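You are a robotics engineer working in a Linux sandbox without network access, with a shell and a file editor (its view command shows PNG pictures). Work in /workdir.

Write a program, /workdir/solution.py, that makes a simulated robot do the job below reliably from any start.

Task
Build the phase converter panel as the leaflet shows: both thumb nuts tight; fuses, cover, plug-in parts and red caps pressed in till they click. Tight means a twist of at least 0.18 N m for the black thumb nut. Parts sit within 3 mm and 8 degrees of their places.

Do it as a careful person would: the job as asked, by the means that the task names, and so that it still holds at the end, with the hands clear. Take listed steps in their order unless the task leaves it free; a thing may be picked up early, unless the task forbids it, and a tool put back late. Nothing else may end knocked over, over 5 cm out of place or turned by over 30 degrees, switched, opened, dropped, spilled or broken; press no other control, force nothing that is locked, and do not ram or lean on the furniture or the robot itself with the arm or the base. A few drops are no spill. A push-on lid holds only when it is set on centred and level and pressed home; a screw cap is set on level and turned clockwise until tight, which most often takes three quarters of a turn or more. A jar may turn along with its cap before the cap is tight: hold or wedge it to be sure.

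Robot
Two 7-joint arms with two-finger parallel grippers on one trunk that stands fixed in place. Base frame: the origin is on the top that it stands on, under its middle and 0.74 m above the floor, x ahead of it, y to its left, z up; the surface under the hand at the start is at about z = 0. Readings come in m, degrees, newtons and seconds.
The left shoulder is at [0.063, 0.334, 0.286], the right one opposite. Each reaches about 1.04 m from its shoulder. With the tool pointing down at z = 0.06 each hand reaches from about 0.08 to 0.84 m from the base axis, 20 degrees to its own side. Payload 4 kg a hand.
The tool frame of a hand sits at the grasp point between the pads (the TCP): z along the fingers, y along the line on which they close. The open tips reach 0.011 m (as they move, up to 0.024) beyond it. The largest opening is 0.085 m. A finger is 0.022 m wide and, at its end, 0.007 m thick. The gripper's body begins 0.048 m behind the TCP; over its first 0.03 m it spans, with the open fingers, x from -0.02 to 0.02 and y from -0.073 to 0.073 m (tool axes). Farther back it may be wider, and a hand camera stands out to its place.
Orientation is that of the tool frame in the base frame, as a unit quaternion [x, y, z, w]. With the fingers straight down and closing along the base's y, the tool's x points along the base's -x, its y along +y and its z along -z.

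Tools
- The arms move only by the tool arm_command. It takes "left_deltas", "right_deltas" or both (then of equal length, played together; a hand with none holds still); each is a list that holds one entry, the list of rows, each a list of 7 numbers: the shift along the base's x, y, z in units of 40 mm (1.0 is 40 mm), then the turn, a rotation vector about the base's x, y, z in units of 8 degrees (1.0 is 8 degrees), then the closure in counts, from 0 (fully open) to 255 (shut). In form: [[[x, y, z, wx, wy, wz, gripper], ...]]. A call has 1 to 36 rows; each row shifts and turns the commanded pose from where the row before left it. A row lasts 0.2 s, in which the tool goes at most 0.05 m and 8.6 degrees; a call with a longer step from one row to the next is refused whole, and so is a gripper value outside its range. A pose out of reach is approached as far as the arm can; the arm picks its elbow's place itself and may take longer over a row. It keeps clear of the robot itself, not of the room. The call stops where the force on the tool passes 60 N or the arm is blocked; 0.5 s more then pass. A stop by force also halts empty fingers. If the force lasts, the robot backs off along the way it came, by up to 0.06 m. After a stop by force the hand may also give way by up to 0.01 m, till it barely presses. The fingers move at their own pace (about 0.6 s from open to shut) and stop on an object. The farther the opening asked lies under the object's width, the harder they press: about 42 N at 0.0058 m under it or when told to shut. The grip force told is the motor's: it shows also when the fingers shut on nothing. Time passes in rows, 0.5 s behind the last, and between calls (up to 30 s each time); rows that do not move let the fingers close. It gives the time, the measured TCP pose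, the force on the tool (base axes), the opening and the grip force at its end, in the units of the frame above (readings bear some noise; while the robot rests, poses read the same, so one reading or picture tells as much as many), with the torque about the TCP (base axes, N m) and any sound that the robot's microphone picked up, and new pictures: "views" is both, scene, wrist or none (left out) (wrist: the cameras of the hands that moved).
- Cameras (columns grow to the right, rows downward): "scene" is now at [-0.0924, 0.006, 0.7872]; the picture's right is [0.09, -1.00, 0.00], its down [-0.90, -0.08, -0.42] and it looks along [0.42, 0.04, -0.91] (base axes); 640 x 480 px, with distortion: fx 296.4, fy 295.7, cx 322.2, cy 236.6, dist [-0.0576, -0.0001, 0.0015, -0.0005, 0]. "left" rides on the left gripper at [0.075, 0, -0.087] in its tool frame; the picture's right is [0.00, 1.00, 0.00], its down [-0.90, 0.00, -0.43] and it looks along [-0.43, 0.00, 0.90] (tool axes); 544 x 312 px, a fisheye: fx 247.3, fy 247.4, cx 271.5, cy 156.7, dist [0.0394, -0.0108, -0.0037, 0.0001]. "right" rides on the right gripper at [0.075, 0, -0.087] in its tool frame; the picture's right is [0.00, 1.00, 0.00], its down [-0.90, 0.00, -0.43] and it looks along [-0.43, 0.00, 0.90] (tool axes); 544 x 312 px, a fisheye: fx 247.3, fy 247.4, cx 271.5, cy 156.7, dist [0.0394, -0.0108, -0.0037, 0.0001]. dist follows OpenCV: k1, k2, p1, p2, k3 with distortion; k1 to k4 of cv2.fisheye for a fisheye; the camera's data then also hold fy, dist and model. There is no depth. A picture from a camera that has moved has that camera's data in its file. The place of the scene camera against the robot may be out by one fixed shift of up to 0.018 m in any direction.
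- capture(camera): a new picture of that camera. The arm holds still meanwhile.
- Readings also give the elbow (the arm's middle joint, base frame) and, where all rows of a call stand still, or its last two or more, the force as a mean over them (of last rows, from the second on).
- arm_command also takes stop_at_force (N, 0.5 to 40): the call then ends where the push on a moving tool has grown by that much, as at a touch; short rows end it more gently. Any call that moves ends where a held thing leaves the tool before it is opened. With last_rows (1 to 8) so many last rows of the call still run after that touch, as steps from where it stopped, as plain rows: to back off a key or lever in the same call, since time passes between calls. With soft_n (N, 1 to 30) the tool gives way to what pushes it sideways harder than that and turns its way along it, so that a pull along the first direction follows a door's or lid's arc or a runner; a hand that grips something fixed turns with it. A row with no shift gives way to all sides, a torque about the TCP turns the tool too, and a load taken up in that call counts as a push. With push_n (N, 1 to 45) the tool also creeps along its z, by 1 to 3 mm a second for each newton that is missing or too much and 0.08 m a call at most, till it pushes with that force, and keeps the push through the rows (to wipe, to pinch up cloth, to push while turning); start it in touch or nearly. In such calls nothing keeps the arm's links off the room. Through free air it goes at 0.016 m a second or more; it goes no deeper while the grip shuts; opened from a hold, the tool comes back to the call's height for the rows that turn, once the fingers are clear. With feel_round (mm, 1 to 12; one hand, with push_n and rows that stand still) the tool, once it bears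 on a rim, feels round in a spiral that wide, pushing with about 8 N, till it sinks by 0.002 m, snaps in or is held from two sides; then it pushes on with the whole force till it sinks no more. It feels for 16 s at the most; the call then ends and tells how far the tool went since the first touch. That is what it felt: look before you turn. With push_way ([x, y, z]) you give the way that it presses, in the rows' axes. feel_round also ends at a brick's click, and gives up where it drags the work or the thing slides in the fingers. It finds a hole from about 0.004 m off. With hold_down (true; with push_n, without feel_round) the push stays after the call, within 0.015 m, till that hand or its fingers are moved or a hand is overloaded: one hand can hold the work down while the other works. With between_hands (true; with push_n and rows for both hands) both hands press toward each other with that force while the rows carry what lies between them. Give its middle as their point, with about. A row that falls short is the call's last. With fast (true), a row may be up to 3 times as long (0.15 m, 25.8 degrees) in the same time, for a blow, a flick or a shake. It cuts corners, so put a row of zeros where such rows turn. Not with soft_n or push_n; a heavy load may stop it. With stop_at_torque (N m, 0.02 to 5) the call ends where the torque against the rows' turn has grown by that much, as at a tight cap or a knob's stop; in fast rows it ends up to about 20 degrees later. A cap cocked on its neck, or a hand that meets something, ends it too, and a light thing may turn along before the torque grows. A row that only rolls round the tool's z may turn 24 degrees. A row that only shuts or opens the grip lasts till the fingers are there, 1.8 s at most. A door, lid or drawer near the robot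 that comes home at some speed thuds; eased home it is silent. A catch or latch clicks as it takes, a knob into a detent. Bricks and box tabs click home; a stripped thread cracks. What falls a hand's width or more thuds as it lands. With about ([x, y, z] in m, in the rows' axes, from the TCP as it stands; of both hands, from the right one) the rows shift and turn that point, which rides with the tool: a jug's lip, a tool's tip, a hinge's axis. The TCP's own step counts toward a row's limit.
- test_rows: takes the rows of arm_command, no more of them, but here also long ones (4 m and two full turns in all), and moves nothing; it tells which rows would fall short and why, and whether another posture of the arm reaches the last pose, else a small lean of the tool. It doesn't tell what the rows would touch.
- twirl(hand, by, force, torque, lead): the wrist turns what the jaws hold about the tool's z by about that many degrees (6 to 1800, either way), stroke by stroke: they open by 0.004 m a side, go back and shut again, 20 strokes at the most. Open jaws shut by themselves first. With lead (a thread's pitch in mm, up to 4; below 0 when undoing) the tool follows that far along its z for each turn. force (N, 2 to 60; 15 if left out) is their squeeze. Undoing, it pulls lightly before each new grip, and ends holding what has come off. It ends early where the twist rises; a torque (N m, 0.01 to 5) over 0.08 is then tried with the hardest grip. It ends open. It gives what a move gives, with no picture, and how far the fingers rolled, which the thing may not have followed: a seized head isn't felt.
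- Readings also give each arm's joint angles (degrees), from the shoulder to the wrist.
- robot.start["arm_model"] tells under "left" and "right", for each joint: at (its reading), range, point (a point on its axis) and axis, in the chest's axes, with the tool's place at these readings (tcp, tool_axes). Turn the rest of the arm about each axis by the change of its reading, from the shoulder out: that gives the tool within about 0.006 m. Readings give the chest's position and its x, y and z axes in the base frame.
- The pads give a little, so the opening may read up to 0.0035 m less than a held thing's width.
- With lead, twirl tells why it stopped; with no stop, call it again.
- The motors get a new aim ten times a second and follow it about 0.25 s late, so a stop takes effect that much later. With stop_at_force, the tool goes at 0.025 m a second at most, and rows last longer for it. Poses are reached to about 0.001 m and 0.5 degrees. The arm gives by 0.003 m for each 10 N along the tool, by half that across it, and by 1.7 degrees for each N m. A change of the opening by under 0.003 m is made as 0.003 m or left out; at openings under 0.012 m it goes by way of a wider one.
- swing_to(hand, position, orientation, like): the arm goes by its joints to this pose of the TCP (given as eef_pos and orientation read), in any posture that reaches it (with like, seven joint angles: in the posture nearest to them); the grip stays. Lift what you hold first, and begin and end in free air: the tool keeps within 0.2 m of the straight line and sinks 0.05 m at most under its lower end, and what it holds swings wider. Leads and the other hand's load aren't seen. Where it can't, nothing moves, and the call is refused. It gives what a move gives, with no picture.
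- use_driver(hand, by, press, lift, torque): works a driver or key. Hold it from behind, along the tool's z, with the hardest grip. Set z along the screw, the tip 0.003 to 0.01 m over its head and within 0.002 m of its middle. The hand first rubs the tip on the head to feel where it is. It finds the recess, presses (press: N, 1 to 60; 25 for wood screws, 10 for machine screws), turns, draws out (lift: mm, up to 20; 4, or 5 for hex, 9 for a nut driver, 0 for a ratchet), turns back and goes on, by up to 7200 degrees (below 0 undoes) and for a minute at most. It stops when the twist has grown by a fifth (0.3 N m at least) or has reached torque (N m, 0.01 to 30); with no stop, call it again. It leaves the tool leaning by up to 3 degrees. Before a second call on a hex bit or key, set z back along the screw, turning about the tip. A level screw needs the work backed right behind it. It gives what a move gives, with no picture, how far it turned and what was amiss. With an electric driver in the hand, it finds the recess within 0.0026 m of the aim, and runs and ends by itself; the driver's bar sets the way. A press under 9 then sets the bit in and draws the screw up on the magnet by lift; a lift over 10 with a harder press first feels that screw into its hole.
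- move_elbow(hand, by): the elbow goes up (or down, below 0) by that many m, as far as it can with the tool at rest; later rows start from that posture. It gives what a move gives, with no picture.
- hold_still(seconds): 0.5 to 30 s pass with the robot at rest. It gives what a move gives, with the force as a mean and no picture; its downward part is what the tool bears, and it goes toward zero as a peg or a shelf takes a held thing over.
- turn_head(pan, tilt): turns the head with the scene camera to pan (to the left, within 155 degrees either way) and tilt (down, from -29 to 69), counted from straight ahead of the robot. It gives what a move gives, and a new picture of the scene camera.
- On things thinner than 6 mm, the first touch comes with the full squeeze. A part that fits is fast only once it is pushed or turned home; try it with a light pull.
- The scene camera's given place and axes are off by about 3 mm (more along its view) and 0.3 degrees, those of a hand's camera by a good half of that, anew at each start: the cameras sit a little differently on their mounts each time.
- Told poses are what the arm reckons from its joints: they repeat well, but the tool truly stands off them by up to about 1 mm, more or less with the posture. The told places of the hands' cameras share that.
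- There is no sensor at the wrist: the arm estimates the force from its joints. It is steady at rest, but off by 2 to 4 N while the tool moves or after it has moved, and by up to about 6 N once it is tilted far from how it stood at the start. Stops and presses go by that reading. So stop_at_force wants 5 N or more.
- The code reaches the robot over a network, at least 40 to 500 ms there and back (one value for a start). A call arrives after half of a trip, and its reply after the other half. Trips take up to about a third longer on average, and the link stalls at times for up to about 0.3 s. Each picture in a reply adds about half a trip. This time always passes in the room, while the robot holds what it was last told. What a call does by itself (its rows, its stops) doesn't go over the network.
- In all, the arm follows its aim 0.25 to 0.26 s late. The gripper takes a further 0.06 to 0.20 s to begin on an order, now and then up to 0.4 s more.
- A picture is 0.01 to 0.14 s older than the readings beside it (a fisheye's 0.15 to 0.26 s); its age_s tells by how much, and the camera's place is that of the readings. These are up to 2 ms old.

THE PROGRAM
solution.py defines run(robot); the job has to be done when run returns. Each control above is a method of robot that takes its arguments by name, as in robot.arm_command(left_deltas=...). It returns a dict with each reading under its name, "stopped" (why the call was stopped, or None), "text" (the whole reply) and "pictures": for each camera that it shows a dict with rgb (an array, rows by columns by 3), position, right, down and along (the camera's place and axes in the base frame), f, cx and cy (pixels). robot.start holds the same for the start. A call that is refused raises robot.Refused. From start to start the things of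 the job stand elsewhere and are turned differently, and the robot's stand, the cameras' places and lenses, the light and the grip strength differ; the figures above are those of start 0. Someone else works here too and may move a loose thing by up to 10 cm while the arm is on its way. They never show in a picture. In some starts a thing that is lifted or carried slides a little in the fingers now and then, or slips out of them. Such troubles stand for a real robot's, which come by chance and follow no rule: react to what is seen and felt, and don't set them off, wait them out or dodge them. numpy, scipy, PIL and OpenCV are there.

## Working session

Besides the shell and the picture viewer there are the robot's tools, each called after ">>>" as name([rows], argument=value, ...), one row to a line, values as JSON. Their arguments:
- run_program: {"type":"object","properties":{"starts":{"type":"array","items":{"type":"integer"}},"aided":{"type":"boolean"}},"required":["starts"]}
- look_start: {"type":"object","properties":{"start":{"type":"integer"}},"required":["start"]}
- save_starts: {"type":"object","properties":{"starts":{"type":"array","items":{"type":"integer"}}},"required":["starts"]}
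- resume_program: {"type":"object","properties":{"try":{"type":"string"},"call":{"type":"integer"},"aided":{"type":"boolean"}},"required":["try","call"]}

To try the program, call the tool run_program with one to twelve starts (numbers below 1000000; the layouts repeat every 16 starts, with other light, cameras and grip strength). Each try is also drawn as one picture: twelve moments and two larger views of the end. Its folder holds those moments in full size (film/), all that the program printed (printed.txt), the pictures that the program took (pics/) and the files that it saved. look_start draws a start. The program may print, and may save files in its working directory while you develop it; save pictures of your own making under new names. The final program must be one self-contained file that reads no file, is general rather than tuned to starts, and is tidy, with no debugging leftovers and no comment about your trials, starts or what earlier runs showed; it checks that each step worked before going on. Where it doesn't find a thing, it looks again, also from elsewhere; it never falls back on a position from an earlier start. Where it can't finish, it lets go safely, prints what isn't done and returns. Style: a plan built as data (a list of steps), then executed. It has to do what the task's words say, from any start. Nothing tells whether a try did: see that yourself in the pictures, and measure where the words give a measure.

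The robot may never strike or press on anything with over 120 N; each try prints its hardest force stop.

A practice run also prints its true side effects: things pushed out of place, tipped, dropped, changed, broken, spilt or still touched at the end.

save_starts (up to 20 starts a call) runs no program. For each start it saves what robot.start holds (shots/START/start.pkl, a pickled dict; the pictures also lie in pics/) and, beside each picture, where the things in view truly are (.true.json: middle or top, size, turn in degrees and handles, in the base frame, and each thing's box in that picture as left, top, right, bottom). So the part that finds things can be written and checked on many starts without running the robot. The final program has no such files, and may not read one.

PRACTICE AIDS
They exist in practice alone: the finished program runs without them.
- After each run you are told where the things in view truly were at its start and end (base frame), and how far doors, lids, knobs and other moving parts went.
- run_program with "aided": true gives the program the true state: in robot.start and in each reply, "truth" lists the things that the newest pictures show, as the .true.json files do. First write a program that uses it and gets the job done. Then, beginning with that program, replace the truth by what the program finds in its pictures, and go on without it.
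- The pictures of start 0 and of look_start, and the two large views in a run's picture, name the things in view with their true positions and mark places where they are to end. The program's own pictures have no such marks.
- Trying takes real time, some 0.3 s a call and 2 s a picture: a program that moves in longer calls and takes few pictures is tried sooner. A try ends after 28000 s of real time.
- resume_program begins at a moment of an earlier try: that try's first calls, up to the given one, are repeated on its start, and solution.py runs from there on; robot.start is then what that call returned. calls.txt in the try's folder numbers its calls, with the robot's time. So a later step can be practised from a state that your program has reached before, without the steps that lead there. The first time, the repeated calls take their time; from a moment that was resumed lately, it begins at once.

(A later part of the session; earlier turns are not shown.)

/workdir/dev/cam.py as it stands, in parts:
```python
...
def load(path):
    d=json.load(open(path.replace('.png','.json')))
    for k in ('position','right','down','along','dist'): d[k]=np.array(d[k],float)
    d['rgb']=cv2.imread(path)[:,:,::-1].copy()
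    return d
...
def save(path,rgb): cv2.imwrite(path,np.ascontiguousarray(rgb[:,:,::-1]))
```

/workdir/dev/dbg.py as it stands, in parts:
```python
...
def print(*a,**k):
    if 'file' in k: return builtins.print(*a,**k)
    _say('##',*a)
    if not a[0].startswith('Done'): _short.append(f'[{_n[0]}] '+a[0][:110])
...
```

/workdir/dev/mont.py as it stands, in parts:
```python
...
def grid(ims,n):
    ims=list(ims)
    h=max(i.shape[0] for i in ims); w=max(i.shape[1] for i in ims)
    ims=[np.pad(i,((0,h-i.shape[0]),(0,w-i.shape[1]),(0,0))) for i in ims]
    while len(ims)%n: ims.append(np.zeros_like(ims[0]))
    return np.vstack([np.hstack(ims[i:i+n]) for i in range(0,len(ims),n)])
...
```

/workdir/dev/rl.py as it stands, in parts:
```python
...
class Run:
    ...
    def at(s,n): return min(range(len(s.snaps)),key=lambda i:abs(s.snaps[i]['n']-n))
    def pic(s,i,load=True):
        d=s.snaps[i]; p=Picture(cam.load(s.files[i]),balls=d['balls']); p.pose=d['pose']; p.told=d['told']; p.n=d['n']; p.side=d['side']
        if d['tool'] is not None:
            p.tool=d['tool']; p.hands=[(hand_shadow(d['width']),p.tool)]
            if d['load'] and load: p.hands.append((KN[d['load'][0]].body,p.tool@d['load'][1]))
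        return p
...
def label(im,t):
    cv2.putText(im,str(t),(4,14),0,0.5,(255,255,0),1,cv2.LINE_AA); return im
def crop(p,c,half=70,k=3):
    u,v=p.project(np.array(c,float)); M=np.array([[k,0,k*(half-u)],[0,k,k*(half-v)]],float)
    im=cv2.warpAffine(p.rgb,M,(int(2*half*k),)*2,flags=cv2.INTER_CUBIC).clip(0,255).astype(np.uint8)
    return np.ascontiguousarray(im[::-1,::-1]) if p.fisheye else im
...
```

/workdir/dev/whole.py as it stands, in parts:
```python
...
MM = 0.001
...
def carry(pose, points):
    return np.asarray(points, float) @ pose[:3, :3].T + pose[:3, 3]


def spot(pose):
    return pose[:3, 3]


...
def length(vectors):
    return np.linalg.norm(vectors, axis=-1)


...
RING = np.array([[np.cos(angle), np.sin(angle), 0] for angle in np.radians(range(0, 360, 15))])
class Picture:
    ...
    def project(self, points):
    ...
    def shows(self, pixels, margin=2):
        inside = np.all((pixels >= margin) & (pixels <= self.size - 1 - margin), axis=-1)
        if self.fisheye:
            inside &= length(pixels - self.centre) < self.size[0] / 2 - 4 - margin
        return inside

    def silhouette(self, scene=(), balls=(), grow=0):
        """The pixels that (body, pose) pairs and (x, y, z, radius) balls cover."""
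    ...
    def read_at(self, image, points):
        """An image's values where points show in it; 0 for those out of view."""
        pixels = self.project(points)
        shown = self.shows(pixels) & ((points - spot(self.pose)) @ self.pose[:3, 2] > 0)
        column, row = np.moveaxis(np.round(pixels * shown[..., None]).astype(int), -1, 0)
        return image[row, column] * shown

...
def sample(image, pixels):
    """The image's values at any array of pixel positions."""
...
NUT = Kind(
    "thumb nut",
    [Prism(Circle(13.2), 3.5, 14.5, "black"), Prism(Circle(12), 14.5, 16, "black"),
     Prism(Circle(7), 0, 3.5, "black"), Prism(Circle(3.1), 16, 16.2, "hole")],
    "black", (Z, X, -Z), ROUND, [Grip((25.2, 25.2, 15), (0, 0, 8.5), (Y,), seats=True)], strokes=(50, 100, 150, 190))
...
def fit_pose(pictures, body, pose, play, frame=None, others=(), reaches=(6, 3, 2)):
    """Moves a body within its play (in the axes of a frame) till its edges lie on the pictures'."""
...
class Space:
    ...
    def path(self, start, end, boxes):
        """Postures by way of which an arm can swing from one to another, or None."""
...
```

```bash
cd /workdir; for s in 031_start228 029_start208 031_start226; do n=$(grep -n "== screw the first" runs/$s/log.txt | cut -d: -f1); sed -n "$((n-4)),$((n+42))p" runs/$s/log.txt | grep -v "travel\|plan\|path" | cut -c1-200; echo; done; cat runs/031_start224/printed.txt | tail -30 | cut -c1-400; ls runs/031_start224
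```

```text
[432|880]   touch True d[0.1,-0.1,5.5] r[-0.1,-0,-0.3] [-60,35,-1,96,0,49,-15]
[432|880]   entered True d[0.1,-0.1,1.5] r[-0.1,-0,-0.3] [-60,35,-1,96,0,49,-15]
[436|884]   seated True 0.73/213 d[1.1,-0.2,1.4] r[-0.4,-0.1,-0.5] chassis 0.68/142 d[-0.6,-0,-0] r[0,-0,0.2]
[436|884] ## Done: lay the strap over the capacitors.
[436|884] == screw the first thumb nut tight 704s
[439|891]   measure True thumb nut [487,-225,8] up[0, 0, 1] z121 moved [-1.2,1.6,0.1] best 0.78/66 of 5 doubts 0 []
[443|898]   down False d[-0.1,0.4,-0.7] r[-0.1,0.1,-0] F -1.5
[445|901]   took 25.8 25.2
[447|906]   in hand 0.43 0.75/60 d[0.1,-0.1,-0.5] r[-0,-0,-0]
[447|906]   chassis 0.77/242 d[1,-0.4,0] r[-0,0,-0]
[450|910]   down False d[-0.3,0.1,-0.2] r[0.1,0,0.2] F 0.2
[451|911]    ! arm_command stopped in row 1 (left hand): TOUCHi None 
[451|911]   touch True d[-0.3,0.6,10.8] r[0.6,0.1,0.2] [-66,20,1,118,-0,42,-50]
[451|911]   entered True d[-0.3,0.6,6.8] r[0.6,0.1,0.2] [-66,20,1,118,-0,42,-50]
[453|962]   twirl False d[-0.1,0.3,-1.7] r[-0.5,-0.7,179.4] 720.0 [-26,31,-55,118,35,49,94] z 134.8 w 38.8
[455|1023]   twirl False d[-0.4,0.1,-1.9] r[0.7,0.2,0.1] 720.0 [-26,33,-56,117,36,50,93] z 129.7 w 38.4
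[457|1085]   twirl False d[0.7,0.9,-2] r[-0.2,0.3,-0.3] 720.0 [-24,33,-58,118,37,48,92] z 129.0 w 38.8
[459|1098]    ! twirl the twist at the wrist rose to the torque asked for None 
[459|1098]   twirl True d[0.8,0.5,-0.5] r[0.3,-0.1,-14.4] 2.0 [-23,35,-61,118,40,51,103] z 131.0 w 38.8
[461|1110]    ! twirl the twist at the wrist rose to the torque asked for None 
[461|1110]   twirl True d[0.5,0.2,0.3] r[-0,0.4,-1.1] 2.0 [-23,35,-62,118,40,52,105] z 131.4 w 38.8
[463|1112]   seated True 0.84/80 d[0.2,0,1.5] r[0.1,0.2,-0] chassis 0.79/260 d[-0.6,0.5,-0] r[0,-0,-0.1]
[463|1112] ## Done: screw the first thumb nut tight.
[463|1112] == screw the second thumb nut tight 977s
[467|1126]   measure True thumb nut [148,-382,8] up[0, 0, 1] z163 moved [0,0,0] best 0.86/59 of 5 doubts 0 []
[471|1135]   down False d[-0.3,-0,0.5] r[-0.2,-0.3,-0] F -1.1
[473|1137]   took 25.5 25.2
[477|1144]   in hand 0.79 0.75/49 d[0.1,-0.1,0.1] r[-0,-0.1,0]
[480|1151]    ! arm_command stopped in row 6 (left hand): TOUCHi None 
[480|1151]   down True d[-0.7,-0.1,4.3] r[-0,0.1,0.1] F 0.3
[486|1160]   measure True thumb nut [290,75,8] up[0, 0, 1] z-163 moved [-0.5,0.1,0.1] best 0.71/66 of 1 doubts 0 []
[490|1167]   down False d[-0,0.3,-0.1] r[-0,0.1,0.1] F 0.2
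[492|1170]   took 24.7 25.2
[494|1173]   in hand 0.05 0.59/53 d[0.4,-0.2,-0.2] r[-0,-0.2,-0]

[660|1710]   touch True d[-0,0.3,5.3] r[-0.1,-0,0] [-60,17,-2,131,1,32,-52]
[660|1710]   entered d[-0,0.3,1.3] r[-0.1,-0,0] [-60,17,-2,131,1,32,-52]
[664|1716]   seated True 0.75/216 d[0.6,-0.1,1.3] r[-0,0.2,0] chassis 0.82/155 d[-0,0.3,-0] r[-0,0,0]
[664|1716] ## Done: lay the strap over the capacitors.
[664|1716] == screw the first thumb nut tight 1511s
[668|1723]   measure True thumb nut [344,-45,8] up[0, 0, 1] z165 moved [-1.2,0.8,0.1] best 0.72/66 of 7 doubts 0 []
[672|1732]   down False d[-0,-0.3,-0.7] r[0.2,0.1,0.1] F 3.3
[674|1735]   took 24.8 25.2
[676|1738]   in hand 0.18 0.78/54 d[-0.1,0.1,-0.3] r[-0,-0.2,-0]
[676|1738]   chassis 0.69/228 d[-0.6,-0.2,-0] r[-0,0,0.2]
[679|1743]   down False d[0,0.2,-0.2] r[0.1,0.2,-0.2] F 3.2
[680|1745]    ! arm_command stopped in row 1 (left hand): TOUCHi None 
[680|1745]   touch True d[-0.1,-0.3,10.9] r[0.2,0.1,-0.2] [-47,23,-0,113,0,44,-36]
[680|1745]   entered d[-0.1,-0.3,6.9] r[0.2,0.1,-0.2] [-47,23,-0,113,0,44,-36]
[682|1796]   twirl False d[0.5,-0.1,-2.1] r[-0.1,0.4,179.7] 720.0 [-10,34,-53,112,35,50,110] z 134.7 w 37.6
[684|1858]   twirl False d[1.3,-0.6,-1.4] r[-0.7,0.2,0.2] 720.0 [-9,35,-54,113,37,50,108] z 129.9 w 37.6
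[686|1919]   twirl False d[0.2,0.3,-2.4] r[-0.3,0.7,0.1] 720.0 [-8,36,-55,112,37,51,108] z 129.4 w 37.6
[688|1933]    ! twirl the twist at the wrist rose to the torque asked for None 
[688|1933]   twirl True d[0.1,-0.2,-0.1] r[0.4,-0.1,-22.2] 17.0 [-6,38,-61,112,42,55,125] z 131.5 w 37.6
[690|1946]    ! twirl the twist at the wrist rose to the torque asked for None 
[690|1946]   twirl True d[0.5,-0.3,0] r[0.1,-0.1,-2.3] 1.0 [-6,39,-61,112,42,55,127] z 131.4 w 37.6
[692|1949]   seated True 0.86/80 d[-0.3,-0.1,1.7] r[-0,-0.2,0] chassis 0.81/224 d[0.9,-0.1,0] r[0,0,0]
[692|1949] ## Done: screw the first thumb nut tight.
[692|1949] == screw the second thumb nut tight 1835s
[695|1957]   measure True thumb nut [494,-133,8] up[0, 0, 1] z-159 moved [0,0.4,0] best 0.77/66 of 6 doubts 0 []
[699|1966]   down False d[0.1,0.6,0.2] r[0.1,-0,-0.2] F 2.0
[701|1969]   took 24.8 25.2
[702|1972]    ! swing_to stopped (left hand): the held thing left the tool; the commanded pose is now the measured one thud 
[702|1972] ## Trying again: the thumb nut slipped out of the fingers.
[702|1972]  search [465,-134,138]
[705|1977]   see +thumb nut [469,-132,8] up[0, 0, 1] z43
[707|1982]   measure True thumb nut [470,-132,8] up[0, 0, 1] z150 moved [0.3,0.8,-0] best 0.75/66 of 5 doubts 0 []
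[711|1991]   down False d[-0.1,0.6,-0.1] r[0,0,-0] F 2.4
[713|1994]   took 24.8 25.2

[444|1036]   touch True d[0.1,0.2,5.3] r[-0.1,-0.3,0] [-51,22,-1,121,1,36,-110]
[444|1036]   entered True d[0.1,0.2,1.3] r[-0.1,-0.3,0] [-51,22,-1,121,1,36,-110]
[448|1040]   seated True 0.69/228 d[0.9,0.3,1.3] r[-0.2,0.2,0.1] chassis 0.76/149 d[-0.4,0.2,-0] r[0,-0,-0.2]
[448|1040] ## Done: lay the strap over the capacitors.
[448|1040] == screw the first thumb nut tight 801s
[451|1048]   measure True thumb nut [387,-292,8] up[0, 0, 1] z-119 moved [0.4,1.1,0] best 0.72/65 of 7 doubts 0 []
[455|1056]   down False d[-0.2,0.5,-0.5] r[-0.1,0.1,-0] F 0.0
[457|1059]   took 25.6 25.2
[459|1065]   in hand 0.39 0.75/59 d[-0.4,0.2,-0.6] r[-0,-0,-0]
[459|1065]   chassis 0.65/282 d[0.7,-0.1,-0] r[-0,0,0.3]
[462|1068]   down False d[-0.3,0.6,-0.1] r[-0.3,0.2,0.1] F 3.2
[463|1070]    ! arm_command stopped in row 1 (left hand): TOUCHi None 
[463|1070]   touch True d[-0.3,-0.3,11.1] r[-0.2,0.3,0.1] [-30,17,1,123,-1,40,-117]
[463|1070]   entered True d[-0.3,-0.3,7.1] r[-0.2,0.3,0.1] [-30,17,1,123,-1,40,-117]
[465|1121]   twirl False d[-0.2,0.4,-2.6] r[1.1,-0.9,179.8] 720.0 [-2,22,-36,122,20,43,41] z 134.2 w 38.4
[467|1172]   twirl False d[-0.6,-0.4,-2.9] r[0.5,0.2,-179.7] 720.0 [21,56,-90,122,60,73,175] z 128.3 w 38.0
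[469|1232]   twirl False d[-0.7,0.1,-2.2] r[0.3,0.3,0.2] 720.0 [21,57,-90,122,60,74,175] z 129.3 w 38.4
[471|1255]    ! twirl the twist at the wrist rose to the torque asked for None 
[471|1255]   twirl True d[-1.1,0,-0.4] r[0.1,-0.6,163.9] 11.0 [8,27,-51,122,30,44,46] z 131.1 w 38.9
[473|1267]    ! twirl the twist at the wrist rose to the torque asked for None 
[473|1267]   twirl True d[-1.1,-0.1,-0.3] r[0,0,-2.4] 0.0 [8,27,-51,122,31,44,48] z 130.7 w 38.0
[475|1269]   seated True 0.79/80 d[-0.3,-0.1,1.5] r[-0.2,-0.1,0] chassis 0.80/172 d[-0.7,0.6,-0] r[-0,0,0.1]
[475|1269] ## Done: screw the first thumb nut tight.
[475|1269] == screw the second thumb nut tight 1101s
[481|1289]   measure True thumb nut [361,-394,8] up[0, 0, 1] z-165 moved [0.8,1.2,-0] best 0.73/68 of 6 doubts 0 []
[485|1296]   down False d[-0.1,-0.1,-0.2] r[0.1,-0.1,-0] F -1.2
[487|1299]   took 25.2 25.2
[489|1308]   in hand 0.37 0.75/58 d[-0.1,0.2,-0.7] r[0,-0,-0]
[489|1308]   chassis 0.74/173 d[0.1,-0,0] r[0,0,0]
[492|1312]   down False d[0.3,-0,0.2] r[0.2,0,-0.3] F -2.6
[493|1313]    ! arm_command stopped in row 1 (right hand): TOUCH None 
[493|1313]   touch True d[-0.2,-0.9,10.7] r[0.3,-0.2,-0.3] [60,21,2,117,-1,42,-25]
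[493|1313]   entered True d[-0.2,-0.9,6.7] r[0.3,-0.2,-0.3] [60,21,2,117,-1,42,-25]
[495|1364]   twirl False d[-0.1,0.1,-1.4] r[0.5,-0.3,-179.7] 720.0 [82,22,-26,117,13,44,140] z 135.2 w 38.0
[497|1425]   twirl False d[0,0.3,-1.7] r[-0.2,0.1,-0.2] 720.0 [82,23,-26,118,14,43,139] z 130.3 w 37.6
[499|1486]   twirl False d[0.2,-0.9,-1.3] r[-0.8,0.3,-0.4] 720.0 [81,23,-26,117,14,43,139] z 130.1 w 38.0
[501|1499]    ! twirl the twist at the wrist rose to the torque asked for None 

seated 11, 94 pictures, 9313s real, cpu 97s
[248] Trying again: the blue relay slipped out of the fingers.
[265] Trying again: the blue relay slipped out of the fingers.
[450] Trying again: the run capacitor slipped out of the fingers.
[571] Trying again: the thumb nut is not fast in its place.
[608] Trying again: the thumb nut is not fast in its place.
[644] Trying again: the thumb nut is not fast in its place.
[680] Trying again: the thumb nut is not fast in its place.
[716] Trying again: the thumb nut is not fast in its place.
[752] Trying again: the thumb nut is not fast in its place.
[788] Trying again: the thumb nut is not fast in its place.
[824] Trying again: the thumb nut is not fast in its place.
[860] Trying again: the thumb nut is not fast in its place.
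[896] Trying again: the thumb nut is not fast in its place.
[932] Trying again: the thumb nut is not fast in its place.
[968] Trying again: the thumb nut is not fast in its place.
[968] Stopped, because the thumb nut is not fast in its place. Not done: screw the first thumb nut tight; screw the 
calls.txt
film
film.png
log.txt
pics
printed.txt
snaps.pkl
solution.py
```

```bash
cd /workdir; sed -n 550,575p runs/031_start224/calls.txt | cut -c1-400
```

```text
550 1323.0 s test_rows
551 1324.3 s arm_command
552 1326.6 s arm_command
553 1328.5 s arm_command
554 1329.7 s arm_command
555 1380.5 s twirl
556 1381.7 s arm_command
557 1441.8 s twirl
558 1443.0 s arm_command
559 1502.8 s twirl
560 1504.0 s arm_command
561 1563.5 s twirl
562 1564.7 s arm_command
563 1624.5 s twirl
564 1625.8 s arm_command
565 1685.5 s twirl
566 1686.8 s arm_command
567 1746.5 s twirl
568 1747.8 s arm_command
569 1807.2 s twirl
570 1808.5 s arm_command
571 1809.9 s arm_command
572 1812.8 s swing_to
573 1816.4 s swing_to
574 1817.7 s swing_to
575 1819.2 s arm_command
```

```bash
cd /workdir; grep -n -o "^\[[0-9|]*\]\|.thumb nut \[[^|]*" runs/031_start224/log.txt | grep -B1 "thumb nut" | grep -v "^--" | head -30; grep -n "slipped\|== " runs/031_start224/log.txt | cut -c1-150 | head -30; cd dev; python - <<'E'
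from rl import *
R=Run(31,224); R2=Run(29,208)
ims=[]
for n,c in ((540,[.433,-.112,.008]),(549,[.3214,.052,.15]),(576,[.3214,.052,.112]),(586,[.3214,.052,.15])):
    i=R.at(n); p=R.pic(i); ims.append(label(crop(p,c,45,4),n))
for n,c in ((668,[.344,-.045,.008]),(676,[.3214,.052,.15]),(692,[.3214,.052,.112]),(695,[.494,-.133,.008])):
    i=R2.at(n); p=R2.pic(i); ims.append(label(crop(p,c,45,4),n))
ims=[(255*(im/255)**.55).astype(np.uint8) for im in ims]
save('/workdir/pics/a.png',grid(ims,4))
E
```

```text
18:[23|103]
18:+thumb nut [345,-45,8] up[0, 0, 1] z171 
18:+thumb nut [493,-132,8] up[0, 0, 1] z162
181:[251|598]
181:-thumb nut [346,-47,8] up[0, 0, 1] z114 
183:[254|611]
183:+thumb nut [434,-111,8] up[0, 0, 1] z-92
389:[540|1298]
389: thumb nut [433,-112,8] up[0, 0, 1] z-34 moved [-0.7,-0.2,0] best 0.85/68 of 8 doubts 0 []
412:[576|1820]
412: thumb nut [322,52,112] up[0, 0, 1] z171 moved [0.6,0.2,0] best 0.87/80 of 1 doubts 0 []
435:[612|2344]
435: thumb nut [321,52,112] up[0, 0, 1] z171 moved [0.4,0.6,0] best 0.82/79 of 1 doubts 0 []
457:[648|2868]
457: thumb nut [322,52,112] up[0, 0, 1] z170 moved [0.7,0.4,0] best 0.84/79 of 1 doubts 0 []
479:[684|3394]
479: thumb nut [321,52,112] up[0, 0, 1] z168 moved [-0.3,0.5,0.1] best 0.79/80 of 1 doubts 0 []
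502:[720|3917]
502: thumb nut [321,52,112] up[0, 0, 1] z170 moved [0,0.9,0] best 0.84/80 of 1 doubts 0 []
524:[756|4440]
524: thumb nut [320,52,112] up[0, 0, 1] z169 moved [-0.4,0.6,0] best 0.81/80 of 1 doubts 0 []
547:[792|4965]
547: thumb nut [321,52,112] up[0, 0, 1] z168 moved [-0.2,0.4,0] best 0.81/80 of 1 doubts 0 []
569:[828|5489]
569: thumb nut [321,52,112] up[0, 0, 1] z167 moved [0.2,0.7,0] best 0.78/80 of 1 doubts 0 []
592:[864|6013]
592: thumb nut [321,52,112] up[0, 0, 1] z166 moved [0.6,0.6,0] best 0.78/80 of 1 doubts 0 []
615:[900|6538]
615: thumb nut [321,52,112] up[0, 0, 1] z168 moved [0.6,0.3,0] best 0.83/80 of 1 doubts 0 []
637:[936|7061]
20:[23|103] == press in the first fuse 75s
40:[46|151] == press in the second fuse 118s
60:[74|220] == press in the third fuse 170s
91:[118|308] == press on the fuse cover 240s
111:[144|355] == plug in the terminal block 281s
163:[226|536] == plug in the relay 428s
178:[248|593] ## Trying again: the blue relay slipped out of the fingers.
195:[265|649] ## Trying again: the blue relay slipped out of the fingers.
232:[325|790] == plug in the contactor 609s
274:[396|946] == stand the first run capacitor in its ring 728s
292:[418|1004] == stand the start capacitor in its ring 768s
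309:[438|1042] == stand the second run capacitor in its ring 795s
319:[450|1083] ## Trying again: the run capacitor slipped out of the fingers.
369:[517|1250] == lay the strap over the capacitors 976s
386:[537|1292] == screw the first thumb nut tight 1013s
```

View /workdir/pics/a.png

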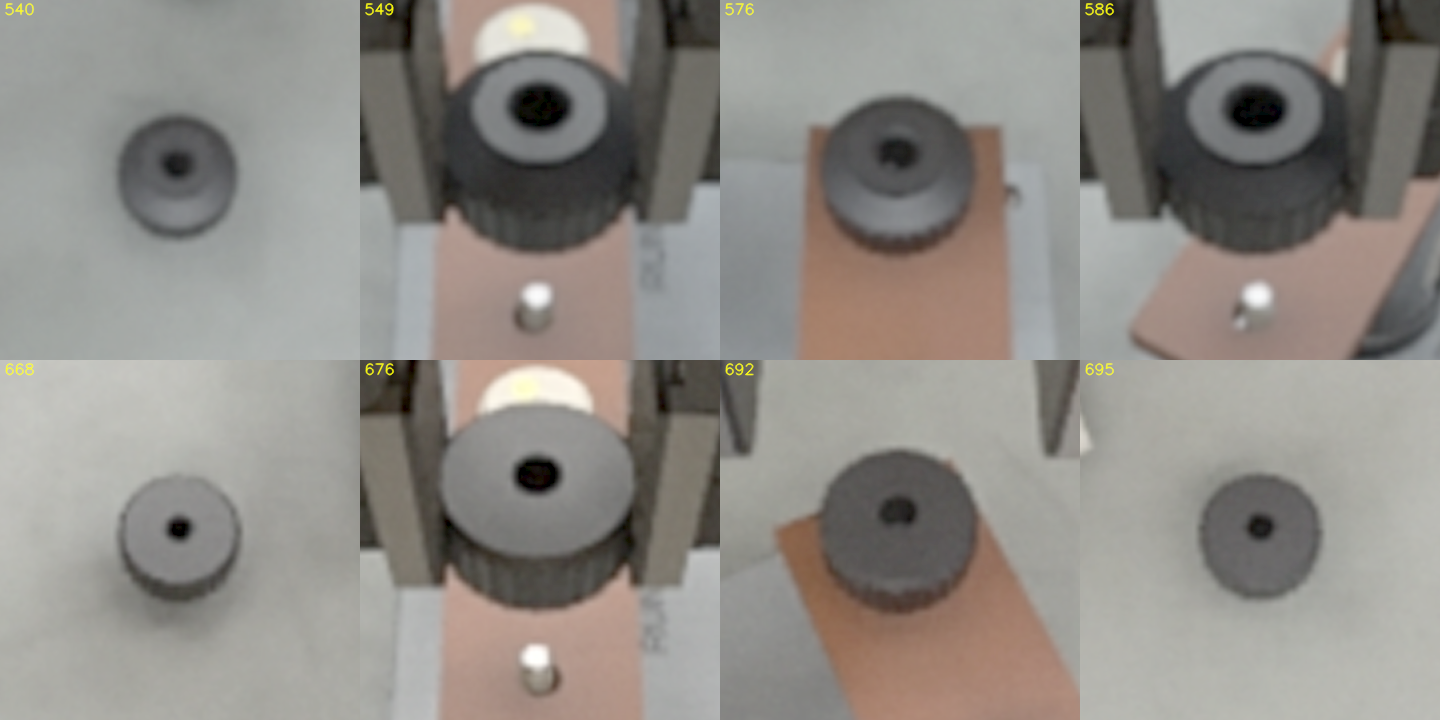

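```bash
cd /workdir; cat src/c_solids.py src/e_fit.py; cat dev/drop.py
```

```text
# ---------------------------------------------------------------------------------------------
# Solids.  A body is a list of prisms along its z axis; their measures are written in mm.
# ---------------------------------------------------------------------------------------------

COLOURS = {
    "bench": (128, 130, 126), "plate": (140, 144, 156), "black": (48, 48, 50),
    "gold": (200, 150, 55), "red": (195, 50, 45), "green": (55, 150, 65), "blue": (40, 85, 165),
    "cream": (215, 202, 180), "yellow": (200, 155, 30), "brown": (160, 95, 75),
    "amber": (125, 62, 18), "orange": (225, 115, 45), "steel": (150, 150, 152),
    "grey": (148, 146, 150), "white": (215, 215, 215), "hole": (15, 15, 15),
    "unknown": (np.nan, np.nan, np.nan),
}


class Circle:
    def __init__(self, radius, x=0.0, y=0.0):
        self.radius, self.centre = radius * MM, np.array([x, y]) * MM
        self.points = self.centre + self.radius * RING[:, :2]

    def span(self, origin, rays):
        """Where flat rays enter and leave the outline, and its outward normals there."""
        start = origin - self.centre
        square = np.maximum(np.sum(rays * rays, axis=1), 1e-12)
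        middle = -(rays @ start) / square
        half2 = middle ** 2 - (start @ start - self.radius ** 2) / square
        half = np.where(half2 > 0, np.sqrt(np.abs(half2)), -1e3)
        enter, leave = middle - half, middle + half
        return enter, leave, unit(start + rays * enter[:, None]), unit(start + rays * leave[:, None])

    def rim(self, step):
        """Points along the outline and its direction there."""
        angles = np.linspace(0, 2 * np.pi, max(12, int(2 * np.pi * self.radius / step)), False)
        out = np.column_stack([np.cos(angles), np.sin(angles)])
        return self.centre + self.radius * out, out[:, ::-1] * [-1, 1]

    def corners(self, eye):
        """The points at which upright edges show from the eye."""
        toward = eye - self.centre
        if length(toward) <= self.radius:
            return np.zeros((0, 2))
        angles = np.arctan2(*toward[::-1]) + np.arccos(self.radius / length(toward)) * np.array([1, -1])
        return self.centre + self.radius * np.column_stack([np.cos(angles), np.sin(angles)])


class Rect:
    """A rectangle; `cut` takes off its corner toward -x and -y."""

    def __init__(self, width, depth, x=0.0, y=0.0, cut=0.0):
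        a, b = width / 2, depth / 2
        first = [(-a, cut - b), (cut - a, -b)] if cut else [(-a, -b)]
        self.centre = np.array([x, y]) * MM
        self.points = np.array(first + [(a, -b), (a, b), (-a, b)]) * MM + self.centre
        self.sides = np.roll(self.points, -1, axis=0) - self.points
        self.normals = unit(self.sides[:, ::-1] * [1, -1])

    def span(self, origin, rays):
        rate = rays @ self.normals.T
        rate[np.abs(rate) < 1e-12] = 1e-12
        reach = np.sum((self.points - origin) * self.normals, axis=1) / rate
        enters, leaves = np.where(rate < 0, reach, -1e3), np.where(rate > 0, reach, 1e3)
        return (enters.max(axis=1), leaves.min(axis=1),
                self.normals[enters.argmax(axis=1)], self.normals[leaves.argmin(axis=1)])

    def rim(self, step):
        counts = np.maximum(1, np.round(length(self.sides) / step)).astype(int)
        side = np.repeat(np.arange(len(counts)), counts)
        share = np.concatenate([(np.arange(n) + 0.5) / n for n in counts])
        return self.points[side] + self.sides[side] * share[:, None], unit(self.sides)[side]

    def corners(self, _eye):
        return self.points


class Prism:
    def __init__(self, outline, low, high, colour, holes=()):
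        self.outline, self.holes, self.colour = outline, holes, colour
        self.low, self.high = low * MM, high * MM
        self.middle = np.append(outline.centre, (self.low + self.high) / 2)
        rim = [*outline.points, *outline.rim(0.03)[0]] if np.ptp(outline.points) > 0.2 else outline.points
        self.hull = np.array([[*point, z] for point in rim for z in (self.low, self.high)])
        self.reach = length(self.hull - self.middle).max()

    def hit(self, origin, rays):
        """How far each ray goes to meet the prism (inf if it misses), and the normal there."""
        climb = np.where(np.abs(rays[:, 2]) < 1e-9, 1e-9, rays[:, 2])
        ends = (np.array([[self.low], [self.high]]) - origin[2]) / climb
        enter, leave, side, _ = self.outline.span(origin[:2], rays[:, :2])
        on_end = ends.min(axis=0) > enter
        enter, leave = np.maximum(enter, ends.min(axis=0)), np.minimum(leave, ends.max(axis=0))
        for hole in self.holes:
            first, last, _, wall = hole.span(origin[:2], rays[:, :2])
            through = (first <= enter) & (enter < last)
            enter, on_end = np.where(through, last, enter), on_end & ~through
            side = np.where(through[:, None], -wall, side)
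        normals = np.column_stack([side * ~on_end[:, None], -np.sign(climb) * on_end])
        return np.where((enter < leave) & (enter > 0), enter, np.inf), normals

    def edges(self, eye, step):
        """Points on the prism's edges as the eye sees them, and the edges' directions."""
        points, ways = [], []
        count = max(1, round((self.high - self.low) / step))
        heights = self.low + (np.arange(count) + 0.5) / count * (self.high - self.low)
        for outline in (self.outline, *self.holes):
            rim, along = outline.rim(step)
            for height in (self.low, self.high) if self.high - self.low > MM / 2 else (self.high,):
                points.append(np.column_stack([rim, np.full(len(rim), height)]))
                ways.append(np.column_stack([along, np.zeros(len(rim))]))
            for corner in outline.corners(eye[:2]) if count > 1 else ():
                points.append(np.column_stack([np.tile(corner, (count, 1)), heights]))
                ways.append(np.tile(UP, (count, 1)))
        return np.concatenate(points), np.concatenate(ways)

    def surface(self, step):
        """Points all over the prism's outside."""
        rim = self.outline.rim(step)[0]
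        if isinstance(self.outline, Rect):
            rim = np.concatenate([rim, self.outline.points])
        heights = np.linspace(self.low, self.high, 2 + int((self.high - self.low) / step))
        points = [np.column_stack([rim, np.full(len(rim), height)]) for height in heights]
        lines = [np.arange(low + step, high - step / 2, step) for low, high in zip(rim.min(axis=0), rim.max(axis=0))]
        inside = np.dstack(np.meshgrid(*lines)).reshape(-1, 2)
        if isinstance(self.outline, Circle):
            inside = inside[length(inside - self.outline.centre) < self.outline.radius]
        points += [np.column_stack([inside, np.full(len(inside), z)]) for z in (self.low, self.high)]
        return np.concatenate(points)


def skin(body, step):
    return np.concatenate([prism.surface(step) for prism in body])


def cast(scene, origin, rays):
    """What rays meet in a scene of (body, pose) pairs.

    Gives each ray's depth, the colour to expect there and the number of the body (-1: none).
    """
    depth = np.full(len(rays), np.inf)
    colour = np.tile(np.array(COLOURS["bench"], float), (len(rays), 1))
    owner = np.full(len(rays), -1)
    for number, (body, pose) in enumerate(scene):
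        eye, ways = carry(inverse(pose), origin), rays @ pose[:3, :3]
        for prism in body:
            toward = prism.middle - eye
            near = np.flatnonzero(toward @ toward - (ways @ toward) ** 2 < prism.reach ** 2)
            if not len(near):
                continue
            reach, normals = prism.hit(eye, ways[near])
            closer = reach < depth[near]
            near = near[closer]
            shade = 0.6 + 0.4 * np.clip(normals[closer] @ pose[2, :3], 0, 1)
            depth[near], owner[near] = reach[closer], number
            colour[near] = shade[:, None] * COLOURS[prism.colour]
            if prism.colour == "amber":  # it mirrors the bench where it is seen at a slant
                gloss = (1 + np.sum(normals[closer] * ways[near], axis=1, keepdims=True)) ** 3
                colour[near] += gloss * (COLOURS["bench"] - colour[near])
    return depth, colour, owner


# ---------------------------------------------------------------------------------------------
# Fitting a body's edges to pictures
# ---------------------------------------------------------------------------------------------

class Edges:
    """The edges of a body that should show in a picture, with the change of colour across each."""

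    def __init__(self, picture, body, pose, others=()):
        eye = spot(picture.pose)
        step = max(3 * picture.scale_at(spot(pose)), 1.5 * MM)
        found = [prism.edges(carry(inverse(pose), eye), step) for prism in body]
        shiny = np.repeat([prism.colour == "steel" for prism in body], [len(p) for p, _ in found])
        self.picture = picture
        self.points, self.ways = (np.concatenate(column) for column in zip(*found))
        pixels, across = self.lay(pose)
        keep = np.flatnonzero(picture.shows(pixels, 4))
        pixels, across = pixels[keep], across[keep]
        sight = carry(pose, self.points[keep]) - eye
        rays = [unit(sight), picture.rays(pixels + 1.3 * across), picture.rays(pixels - 1.3 * across)]
        depth, colour, _ = cast([(body, pose), *others, *picture.hands], eye, np.concatenate(rays))
        _, ahead, behind = np.split(colour, 3)
        contrast = np.nan_to_num(ahead - behind)
        seen = (depth[:len(keep)] > length(sight) - 0.8 * MM) & (length(contrast) > 25)
        keep = keep[seen]
        self.points, self.ways, self.shiny = self.points[keep], self.ways[keep], shiny[keep]
        self.contrast = contrast[seen]

    def lay(self, pose):
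        """Each edge point's pixel, and the direction across the edge there."""
        pixels = self.picture.project(carry(pose, self.points))
        along = self.picture.project(carry(pose, self.points + 0.1 * MM * self.ways)) - pixels
        return pixels, unit(along)[:, ::-1] * [1, -1]

    def search(self, pose, reach):
        """Looks across each edge for its change of colour, up to `reach` pixels away."""
        pixels, across = self.lay(pose)
        offsets = np.arange(-reach - 1, reach + 1.01, 0.5)
        line = pixels[:, None] + offsets[:, None] * across[:, None]
        along = (across[:, ::-1] * [1, -1])[:, None]
        profile = sum(sample(self.picture.light, line + k * along) for k in (-1, 0, 1)) / 3
        gain = 128 / GAMMA / np.maximum(profile.mean(axis=(1, 2)), 0.02) ** (1 - 1 / GAMMA)
        slope = (profile[:, 2:] - profile[:, :-2]) * gain[:, None, None]
        answer = np.einsum("nkc,nc->nk", slope, unit(self.contrast))
        answer[self.shiny] = length(slope[self.shiny])
        before, peak, after = answer[:, :-2], answer[:, 1:-1], answer[:, 2:]
        nearness = 1 - 0.5 * (offsets[2:-2] / reach) ** 2
        merit = np.where((peak >= before) & (peak > after), peak * nearness, 0)
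        best = np.arange(len(pixels)), merit.argmax(axis=1)
        bend = np.minimum(before[best] - 2 * peak[best] + after[best], -1e-6)
        offset = offsets[2:-2][best[1]] + np.clip((before[best] - after[best]) / (4 * bend), -0.5, 0.5)
        self.across, self.aim = across, pixels + offset[:, None] * across
        self.weight = np.clip((merit[best] - 4) / 14, 0, 1) * np.where(self.shiny, 0.4, 1)

    def misses(self, pose):
        """How many pixels each edge lies off, and how that changes as the point shifts."""
        points = carry(pose, self.points)
        pixels = self.picture.project(points)
        moved = self.picture.project(points[:, None] + 1e-5 * np.eye(3)) - pixels[:, None]
        rate = np.einsum("nkc,nc->nk", moved, self.across) / 1e-5
        return np.sum((self.aim - pixels) * self.across, axis=1), rate, points


def twist_rates(rate, points, frame):
    """How the misses change with a twist of the points in the axes of a frame."""
    axes = frame[:3, :3]
    return np.hstack([rate @ axes, np.cross(points - spot(frame), rate) @ axes])


def trust(miss, limit):
    return np.clip(1 - (miss / limit) ** 2, 0, 1) ** 2


def stiffness(play):
    """The weights that hold a twist within its play (three times mm, three times degrees)."""
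    return 1 / (np.maximum(play, 1e-3) * np.repeat([MM, np.pi / 180], 3)) ** 2


@dataclass
class Fit:
    pose: np.ndarray
    score: float  # the share of the expected edges that were found in their places
    weight: float  # how many edges were expected

    @property
    def evidence(self):
        return self.weight * (self.score - 0.4)


def normal_equations(view, pose, frame, limit):
    miss, rate, points = view.misses(pose)
    rates = twist_rates(rate, points, frame)
    weighted = rates.T * view.weight * trust(miss, limit)
    return weighted @ rates, weighted @ miss


def fit_pose(pictures, body, pose, play, frame=None, others=(), reaches=(6, 3, 2)):
    """Moves a body within its play (in the axes of a frame) till its edges lie on the pictures'."""
    frame = shift(*spot(pose)) if frame is None else frame
    hold, twist, now, views = stiffness(play), np.zeros(6), pose, []
    for stage, reach in enumerate(reaches):
        if stage == 0 or reaches[stage - 1] > 3:
            views = [Edges(picture, body, now, others) for picture in pictures]
            views = [view for view in views if len(view.points) > 3]
        if not views:
            return Fit(now, 0.0, 0.0)
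        for view in views:
            view.search(now, reach)
        for limit in np.array([2.0, 1.2, 0.8]) * reach:
            normal, pull = map(sum, zip(*(normal_equations(view, now, frame, limit) for view in views)))
            twist = twist + np.linalg.solve(normal + np.diag(hold), pull - hold * twist)
            now = twisted(pose, twist, frame)
    due = np.concatenate([np.minimum(length(view.contrast), 90) * np.where(view.shiny, 0.2, 1)
                          for view in views])
    met = np.concatenate([(view.weight > 0.1) * trust(view.misses(now)[0], 2.0) for view in views])
    return Fit(now, float(due @ met / due.sum()), due.sum() / 90)


def fit_mounts(sightings, pose):
    """The hand cameras' true places, from sightings (side, told camera, fitted pose) of a thing at rest.

    Gives each mount's correction, the thing's pose and by how much the sightings still disagree.
    """
    def solved(values):
        left, right, moved = values.reshape(3, 6)
        mounts = {"left": twisted(np.eye(4), left, np.eye(4)), "right": twisted(np.eye(4), right, np.eye(4))}
        return mounts, twisted(pose, moved, pose)

    def disagreement(values):
        mounts, thing = solved(values)
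        gaps = [inverse(thing) @ told @ mounts[side] @ inverse(told) @ seen for side, told, seen in sightings]
        return np.array([[*spot(gap) / MM, *turn_between(np.eye(4), gap) * 3] for gap in gaps])

    hold = np.sqrt(np.concatenate([stiffness([2, 2, 2, .3, .3, .3])] * 2 + [stiffness([20, 20, 0, 0, 0, 5])]))
    best = least_squares(lambda scaled: np.concatenate([disagreement(scaled / hold).ravel() / 0.3, scaled]),
                         np.zeros(18)).x / hold
    return *solved(best), float(np.abs(disagreement(best)).max())


def paint_misfits(picture, body, poses, others):
    """For each of some poses of a body, about how many pixels show another hue than they should."""
    hidden = picture.silhouette(picture.hands, grow=2) | ~picture.shows(picture.pixels)
    patch = picture.silhouette([(body, pose) for pose in poses], grow=2) & ~hidden
    if not patch.any():
        return np.zeros(len(poses))
    colours, rays = Colours(picture, ~hidden), picture.rays(picture.pixels[patch])
    full = max(0.35, np.percentile(colours.chroma[patch], 95))

    def hues(red, blue):
        chroma = np.column_stack([red, blue])
        return chroma / np.maximum(length(chroma), full)[:, None]

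    seen, due, misfits = hues(colours.red[patch], colours.blue[patch]), np.zeros((*patch.shape, 2), np.float32), []
    for pose in poses:
        red, green, blue = np.log(cast([(body, pose), *others], spot(picture.pose), rays)[1] / COLOURS["bench"]).T
        due[patch] = hues(red - green, blue - green)
        misfits.append(np.sum((cv2.GaussianBlur(due, (0, 0), 1)[patch] - seen) ** 2))
    return np.array(misfits)




# ---- drop test ----
import random as _random
_rng=_random.Random(); _dropped=set(); _cur=[None]
_lu=Builder.line_up
def _line_up(s,hand,seat,stance):
    way=_lu(s,hand,seat,stance); step=_cur[0]
    if step.words not in _dropped and _rng.random()<0.55:
        _dropped.add(step.words)
        for _ in range(20):
            xy=carry(s.world.chassis,[_rng.uniform(-.14,.14),_rng.uniform(-.08,.08),0]); T=shift(*(xy-spot(hand.pose))*[1,1,0]+[0,0,0.005])@hand.pose@turn(z=_rng.uniform(-25,25))
            sp=s.space(hand.side)
            if all(sp.stance([T],hand.boxes()) for T in (T,)) and hand.reaches([T]) and sp.path(hand.posture,sp.stance([T],hand.boxes()).posture,hand.boxes()):
                s.go_to(sp.stance([T],hand.boxes())); break
        load=hand.let_go(); _say('## DROP',load.thing.kind.name,_r(carry(inverse(s.world.chassis),spot(hand.pose))/MM,0))
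        raise Slip(load.thing,spot(hand.pose))
    _dropped.add(step.words)
    return way
Builder.line_up=_line_up
_co=Builder.carry_out
def _carry(s,step):
    _cur[0]=step
    if step.kind is NUT: step.fasten=leave_standing
    try: _co(s,step)
    except Unfinished as e: print('GAVE UP',step.words,e); s.withdraw()
Builder.carry_out=_carry
MOST_SETBACKS=6
```

```bash
cd /workdir/dev; cat > nutdata.py <<'E'
from rl import *
from multiprocessing import Pool
def one(d):
    n,st=os.path.basename(d).split('_start')
    try: R=Run(int(n),int(st))
    except Exception as e: return []
    out=[]
    for i,s in enumerate(R.snaps):
        if s['side']=='scene' or i+1>=len(R.snaps): continue
        p=None
        cands=[(l[1],False) for l in s['loose'] if l[0]=='thumb nut' and l[3]]
        if s['load'] and s['load'][0]=='thumb nut': cands.append((s['tool']@s['load'][1],True))
        for P,held in cands:
            c=carry(P,NUT.middle)
            dist=length(c-spot(s['pose']))
            if dist>0.27: continue
            p=p or R.pic(i,load=False)
            if not p.read_at(~p.silhouette(p.hands,grow=0),c[None]+[0,0,.008])[0] or not p.shows(p.project(c),40): continue
            f=fit_pose([p],NUT.body,P,(3,3,1,0,0,0),None,[],(6,3,2))
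            if f.score>.55: out.append((int(n),int(st),i,s['n'],held,dist,f.pose,f.score))
    return out
if __name__=='__main__':
    D=sorted(glob.glob('/workdir/runs/02[5-9]_start*')+glob.glob('/workdir/runs/03*_start*'))
    with Pool(4) as P: A=sum(P.map(one,D),[])
    pickle.dump(A,open('/workdir/dev/nuts.pkl','wb')); print(len(A))
E
nproc; time python nutdata.py; python - <<'E'
import pickle,numpy as np
A=pickle.load(open('/workdir/dev/nuts.pkl','rb'))
print([(a[3],a[4],round(a[5],2),np.round(a[6][:3,3]*1000).tolist()) for a in A if a[1]==224])
print([(a[0],a[1],a[3],round(a[6][2,2],1)) for a in A if a[6][2,2]<.9])
E
```

```text
2
414
[(53, False, np.float64(0.25), [494.0, -134.0, 0.0]), (121, False, np.float64(0.27), [493.0, -133.0, 0.0]), (254, False, np.float64(0.25), [494.0, -134.0, 1.0]), (256, False, np.float64(0.27), [432.0, -112.0, 0.0]), (540, False, np.float64(0.25), [494.0, -133.0, 1.0]), (540, False, np.float64(0.22), [433.0, -112.0, 1.0]), (549, True, np.float64(0.13), [321.0, 52.0, 148.0]), (576, False, np.float64(0.17), [322.0, 52.0, 104.0]), (586, True, np.float64(0.13), [321.0, 51.0, 148.0]), (612, False, np.float64(0.17), [321.0, 52.0, 104.0]), (622, True, np.float64(0.13), [321.0, 51.0, 149.0]), (648, False, np.float64(0.17), [322.0, 52.0, 104.0]), (658, True, np.float64(0.13), [320.0, 51.0, 150.0]), (684, False, np.float64(0.17), [320.0, 52.0, 104.0]), (694, True, np.float64(0.13), [320.0, 51.0, 148.0]), (720, False, np.float64(0.17), [321.0, 52.0, 104.0]), (730, True, np.float64(0.13), [320.0, 51.0, 147.0]), (756, False, np.float64(0.17), [320.0, 52.0, 104.0]), (766, True, np.float64(0.13), [320.0, 51.0, 148.0]), (792, False, np.float64(0.17), [321.0, 52.0, 104.0]), (802, True, np.float64(0.13), [320.0, 51.0, 148.0]), (828, False, np.float64(0.17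), [321.0, 52.0, 104.0]), (838, True, np.float64(0.13), [320.0, 51.0, 148.0]), (864, False, np.float64(0.17), [321.0, 52.0, 104.0]), (874, True, np.float64(0.13), [320.0, 51.0, 148.0]), (900, False, np.float64(0.17), [322.0, 52.0, 104.0]), (910, True, np.float64(0.13), [321.0, 51.0, 148.0]), (936, False, np.float64(0.17), [321.0, 51.0, 104.0])]
[(27, 110, 653, np.float64(-0.0))]
real	0m8.902s
user	0m13.777s
sys	0m2.056s
```

```bash
cd /workdir/dev; python - <<'E'
from rl import *
A=pickle.load(open('nuts.pkl','rb')); A=[a for a in A if a[6][2,2]>.9]
runs={}
rad=np.arange(3,13.1,.5)
rows=[]
for a in A:
    R=runs.setdefault(a[:2],None) or Run(a[0],a[1]); runs[a[:2]]=R
    p=R.pic(a[2],load=False); P=a[6]
    inv=a[1]==224 and a[0]==31 and length(spot(P)[:2]-[.494,-.133])>.02 and a[3]>250
    g=np.log(p.rgb.mean(axis=2)+8)
    pts=carry(P,RING[None]*rad[:,None,None]*MM+[0,0,.016])
    v=sample(cv2.GaussianBlur(g,(0,0),.5),p.project(pts))
    rows.append((inv,a,v))
pickle.dump(rows,open('nutrows.pkl','wb'))
def prof(v):
    d=v[2:]-v[:-2]
    d=(d+np.roll(d,1,1)+np.roll(d,-1,1))/3
    return np.abs(d).mean(axis=1)
np.set_printoptions(linewidth=200,suppress=True)
print('r   ',rad[1:-1])
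for held in (False,True):
    for inv,a,v in rows:
        if inv and a[4]==held and a[3]<700: print('INV',a[3],round(a[5],2),np.round(prof(v)*100).astype(int))
    U=np.array([prof(v) for inv,a,v in rows if not inv and a[4]==held])
    for q in (10,50,90,99): print('up',held,q,len(U),np.round(np.percentile(U,q,axis=0)*100).astype(int))
E
```

```text
r    [ 3.5  4.   4.5  5.   5.5  6.   6.5  7.   7.5  8.   8.5  9.   9.5 10.  10.5 11.  11.5 12.  12.5]
INV 256 0.27 [31 24 17 11  8  6  6  6  7  7  7  5  2  4  9 14 18 19 19]
INV 540 0.22 [37 28 18 10  4  2  2  6  8  9  9  7  4  2  6 12 18 22 23]
INV 576 0.17 [39 27 15  6  4  4  3  7 11 13 10  6  3  4 12 19 22 21 18]
INV 612 0.17 [26 22 16  9  6  4  2  5 11 13 10  6  3  2  8 15 21 22 20]
INV 648 0.17 [41 30 18  9  4  3  2  6 11 12  9  6  3  1  7 15 21 22 21]
INV 684 0.17 [32 25 15  6  4  3  2  6 12 13 10  6  3  3 10 18 22 21 19]
up False 10 314 [29 19  9  2  1  0  0  0  0  0  0  0  1  1  2  6 12 15 17]
up False 50 314 [43 25 11  4  1  1  1  1  1  1  1  1  1  2  4  9 15 19 21]
up False 90 314 [60 32 13  6  2  1  1  1  1  1  1  2  3  5  8 13 18 25 27]
up False 99 314 [71 37 16  6  3  2  2  2  2  2  2  3  5  7 11 15 23 29 33]
INV 549 0.13 [45 41 41 41 37 34 36 40 32 23 22 21 18 13  4 16 23 21 13]
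INV 586 0.13 [50 44 40 37 33 31 34 36 27 24 24 23 20 15  3 18 27 23 13]
INV 622 0.13 [47 42 40 37 34 32 34 35 27 23 23 22 19 14  3 18 28 25 14]
INV 658 0.13 [46 42 39 36 33 30 34 36 30 23 21 20 18 16  6 14 27 25 15]
INV 694 0.13 [48 44 41 38 34 33 35 33 23 21 22 21 19 14  3 17 27 24 13]
up True 10 75 [45 22  4  1  1  1  1  1  2  2  2  2  2  2  2  7 19 28 20]
up True 50 75 [62 26  6  2  2  2  2  2  2  2  2  2  3  3  4 14 28 38 30]
up True 90 75 [85 32  8  4  3  3  3  4  4  4  4  4  4  5 11 25 42 50 43]
up True 99 75 [91 35 11  5  5  5  5  5  6  5  5  6  5  7 22 39 51 58 54]
```

```bash
cd /workdir/dev; python - <<'E'
from rl import *
rows=pickle.load(open('nutrows.pkl','rb')); rad=np.arange(3,13.1,.5)
def ring(v,a,b): return v[(rad>=a)&(rad<=b)].mean(axis=0)
def sm(d,k=2): return sum(np.roll(d,j) for j in range(-k,k+1))/(2*k+1)
def quad(v,a,b):
    m=(rad>=a)&(rad<=b); P=(RING[None]*rad[m,None,None])[...,:2].reshape(-1,2); y=np.array([sm(r,1) for r in v[m]]).ravel()
    A=np.column_stack([np.ones(len(P)),P,P**2,P[:,0]*P[:,1]]); return np.std(y-A@np.linalg.lstsq(A,y,rcond=None)[0])
def lin(v,a,b):
    m=(rad>=a)&(rad<=b); P=(RING[None]*rad[m,None,None])[...,:2].reshape(-1,2); y=np.array([sm(r,1) for r in v[m]]).ravel()
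    A=np.column_stack([np.ones(len(P)),P]); return np.std(y-A@np.linalg.lstsq(A,y,rcond=None)[0])
S={'step':lambda v:np.abs(sm(ring(v,6,7)-ring(v,8.5,9.5))).mean(),
   'quad':lambda v:quad(v,6,9.5),'lin':lambda v:lin(v,6,9.5),
   'bend':lambda v:np.abs(sm((ring(v,9,9.5)-ring(v,7,7.5))-(ring(v,7,7.5)-ring(v,5.5,6)))).mean(),
   'std':lambda v:v[(rad>=6)&(rad<=9.5)].std()}
for k,f in S.items():
    for held in (False,True):
        I=np.array([f(v) for inv,a,v in rows if inv and a[4]==held]); U=np.array([f(v) for inv,a,v in rows if not inv and a[4]==held])
        print(k,held,'inv',np.round(np.sort(I)[[0,1,len(I)//2,-1]],3),'up',np.round(np.percentile(U,[50,90,99,100]),3))
E
```

```text
step False inv [0.133 0.174 0.194 0.211] up [0.01  0.018 0.029 0.145]
step True inv [0.498 0.522 0.535 0.621] up [0.045 0.072 0.107 0.109]
quad False inv [0.066 0.073 0.095 0.103] up [0.008 0.014 0.025 0.108]
quad True inv [0.219 0.222 0.231 0.249] up [0.029 0.047 0.073 0.075]
lin False inv [0.091 0.097 0.12  0.131] up [0.01  0.017 0.029 0.157]
lin True inv [0.303 0.312 0.32  0.354] up [0.053 0.113 0.163 0.17 ]
bend False inv [0.105 0.131 0.174 0.199] up [0.011 0.021 0.042 0.106]
bend True inv [0.594 0.599 0.634 0.648] up [0.029 0.044 0.06  0.088]
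std False inv [0.153 0.154 0.178 0.236] up [0.026 0.047 0.069 0.208]
std True inv [0.508 0.516 0.526 0.587] up [0.128 0.26  0.335 0.336]
```

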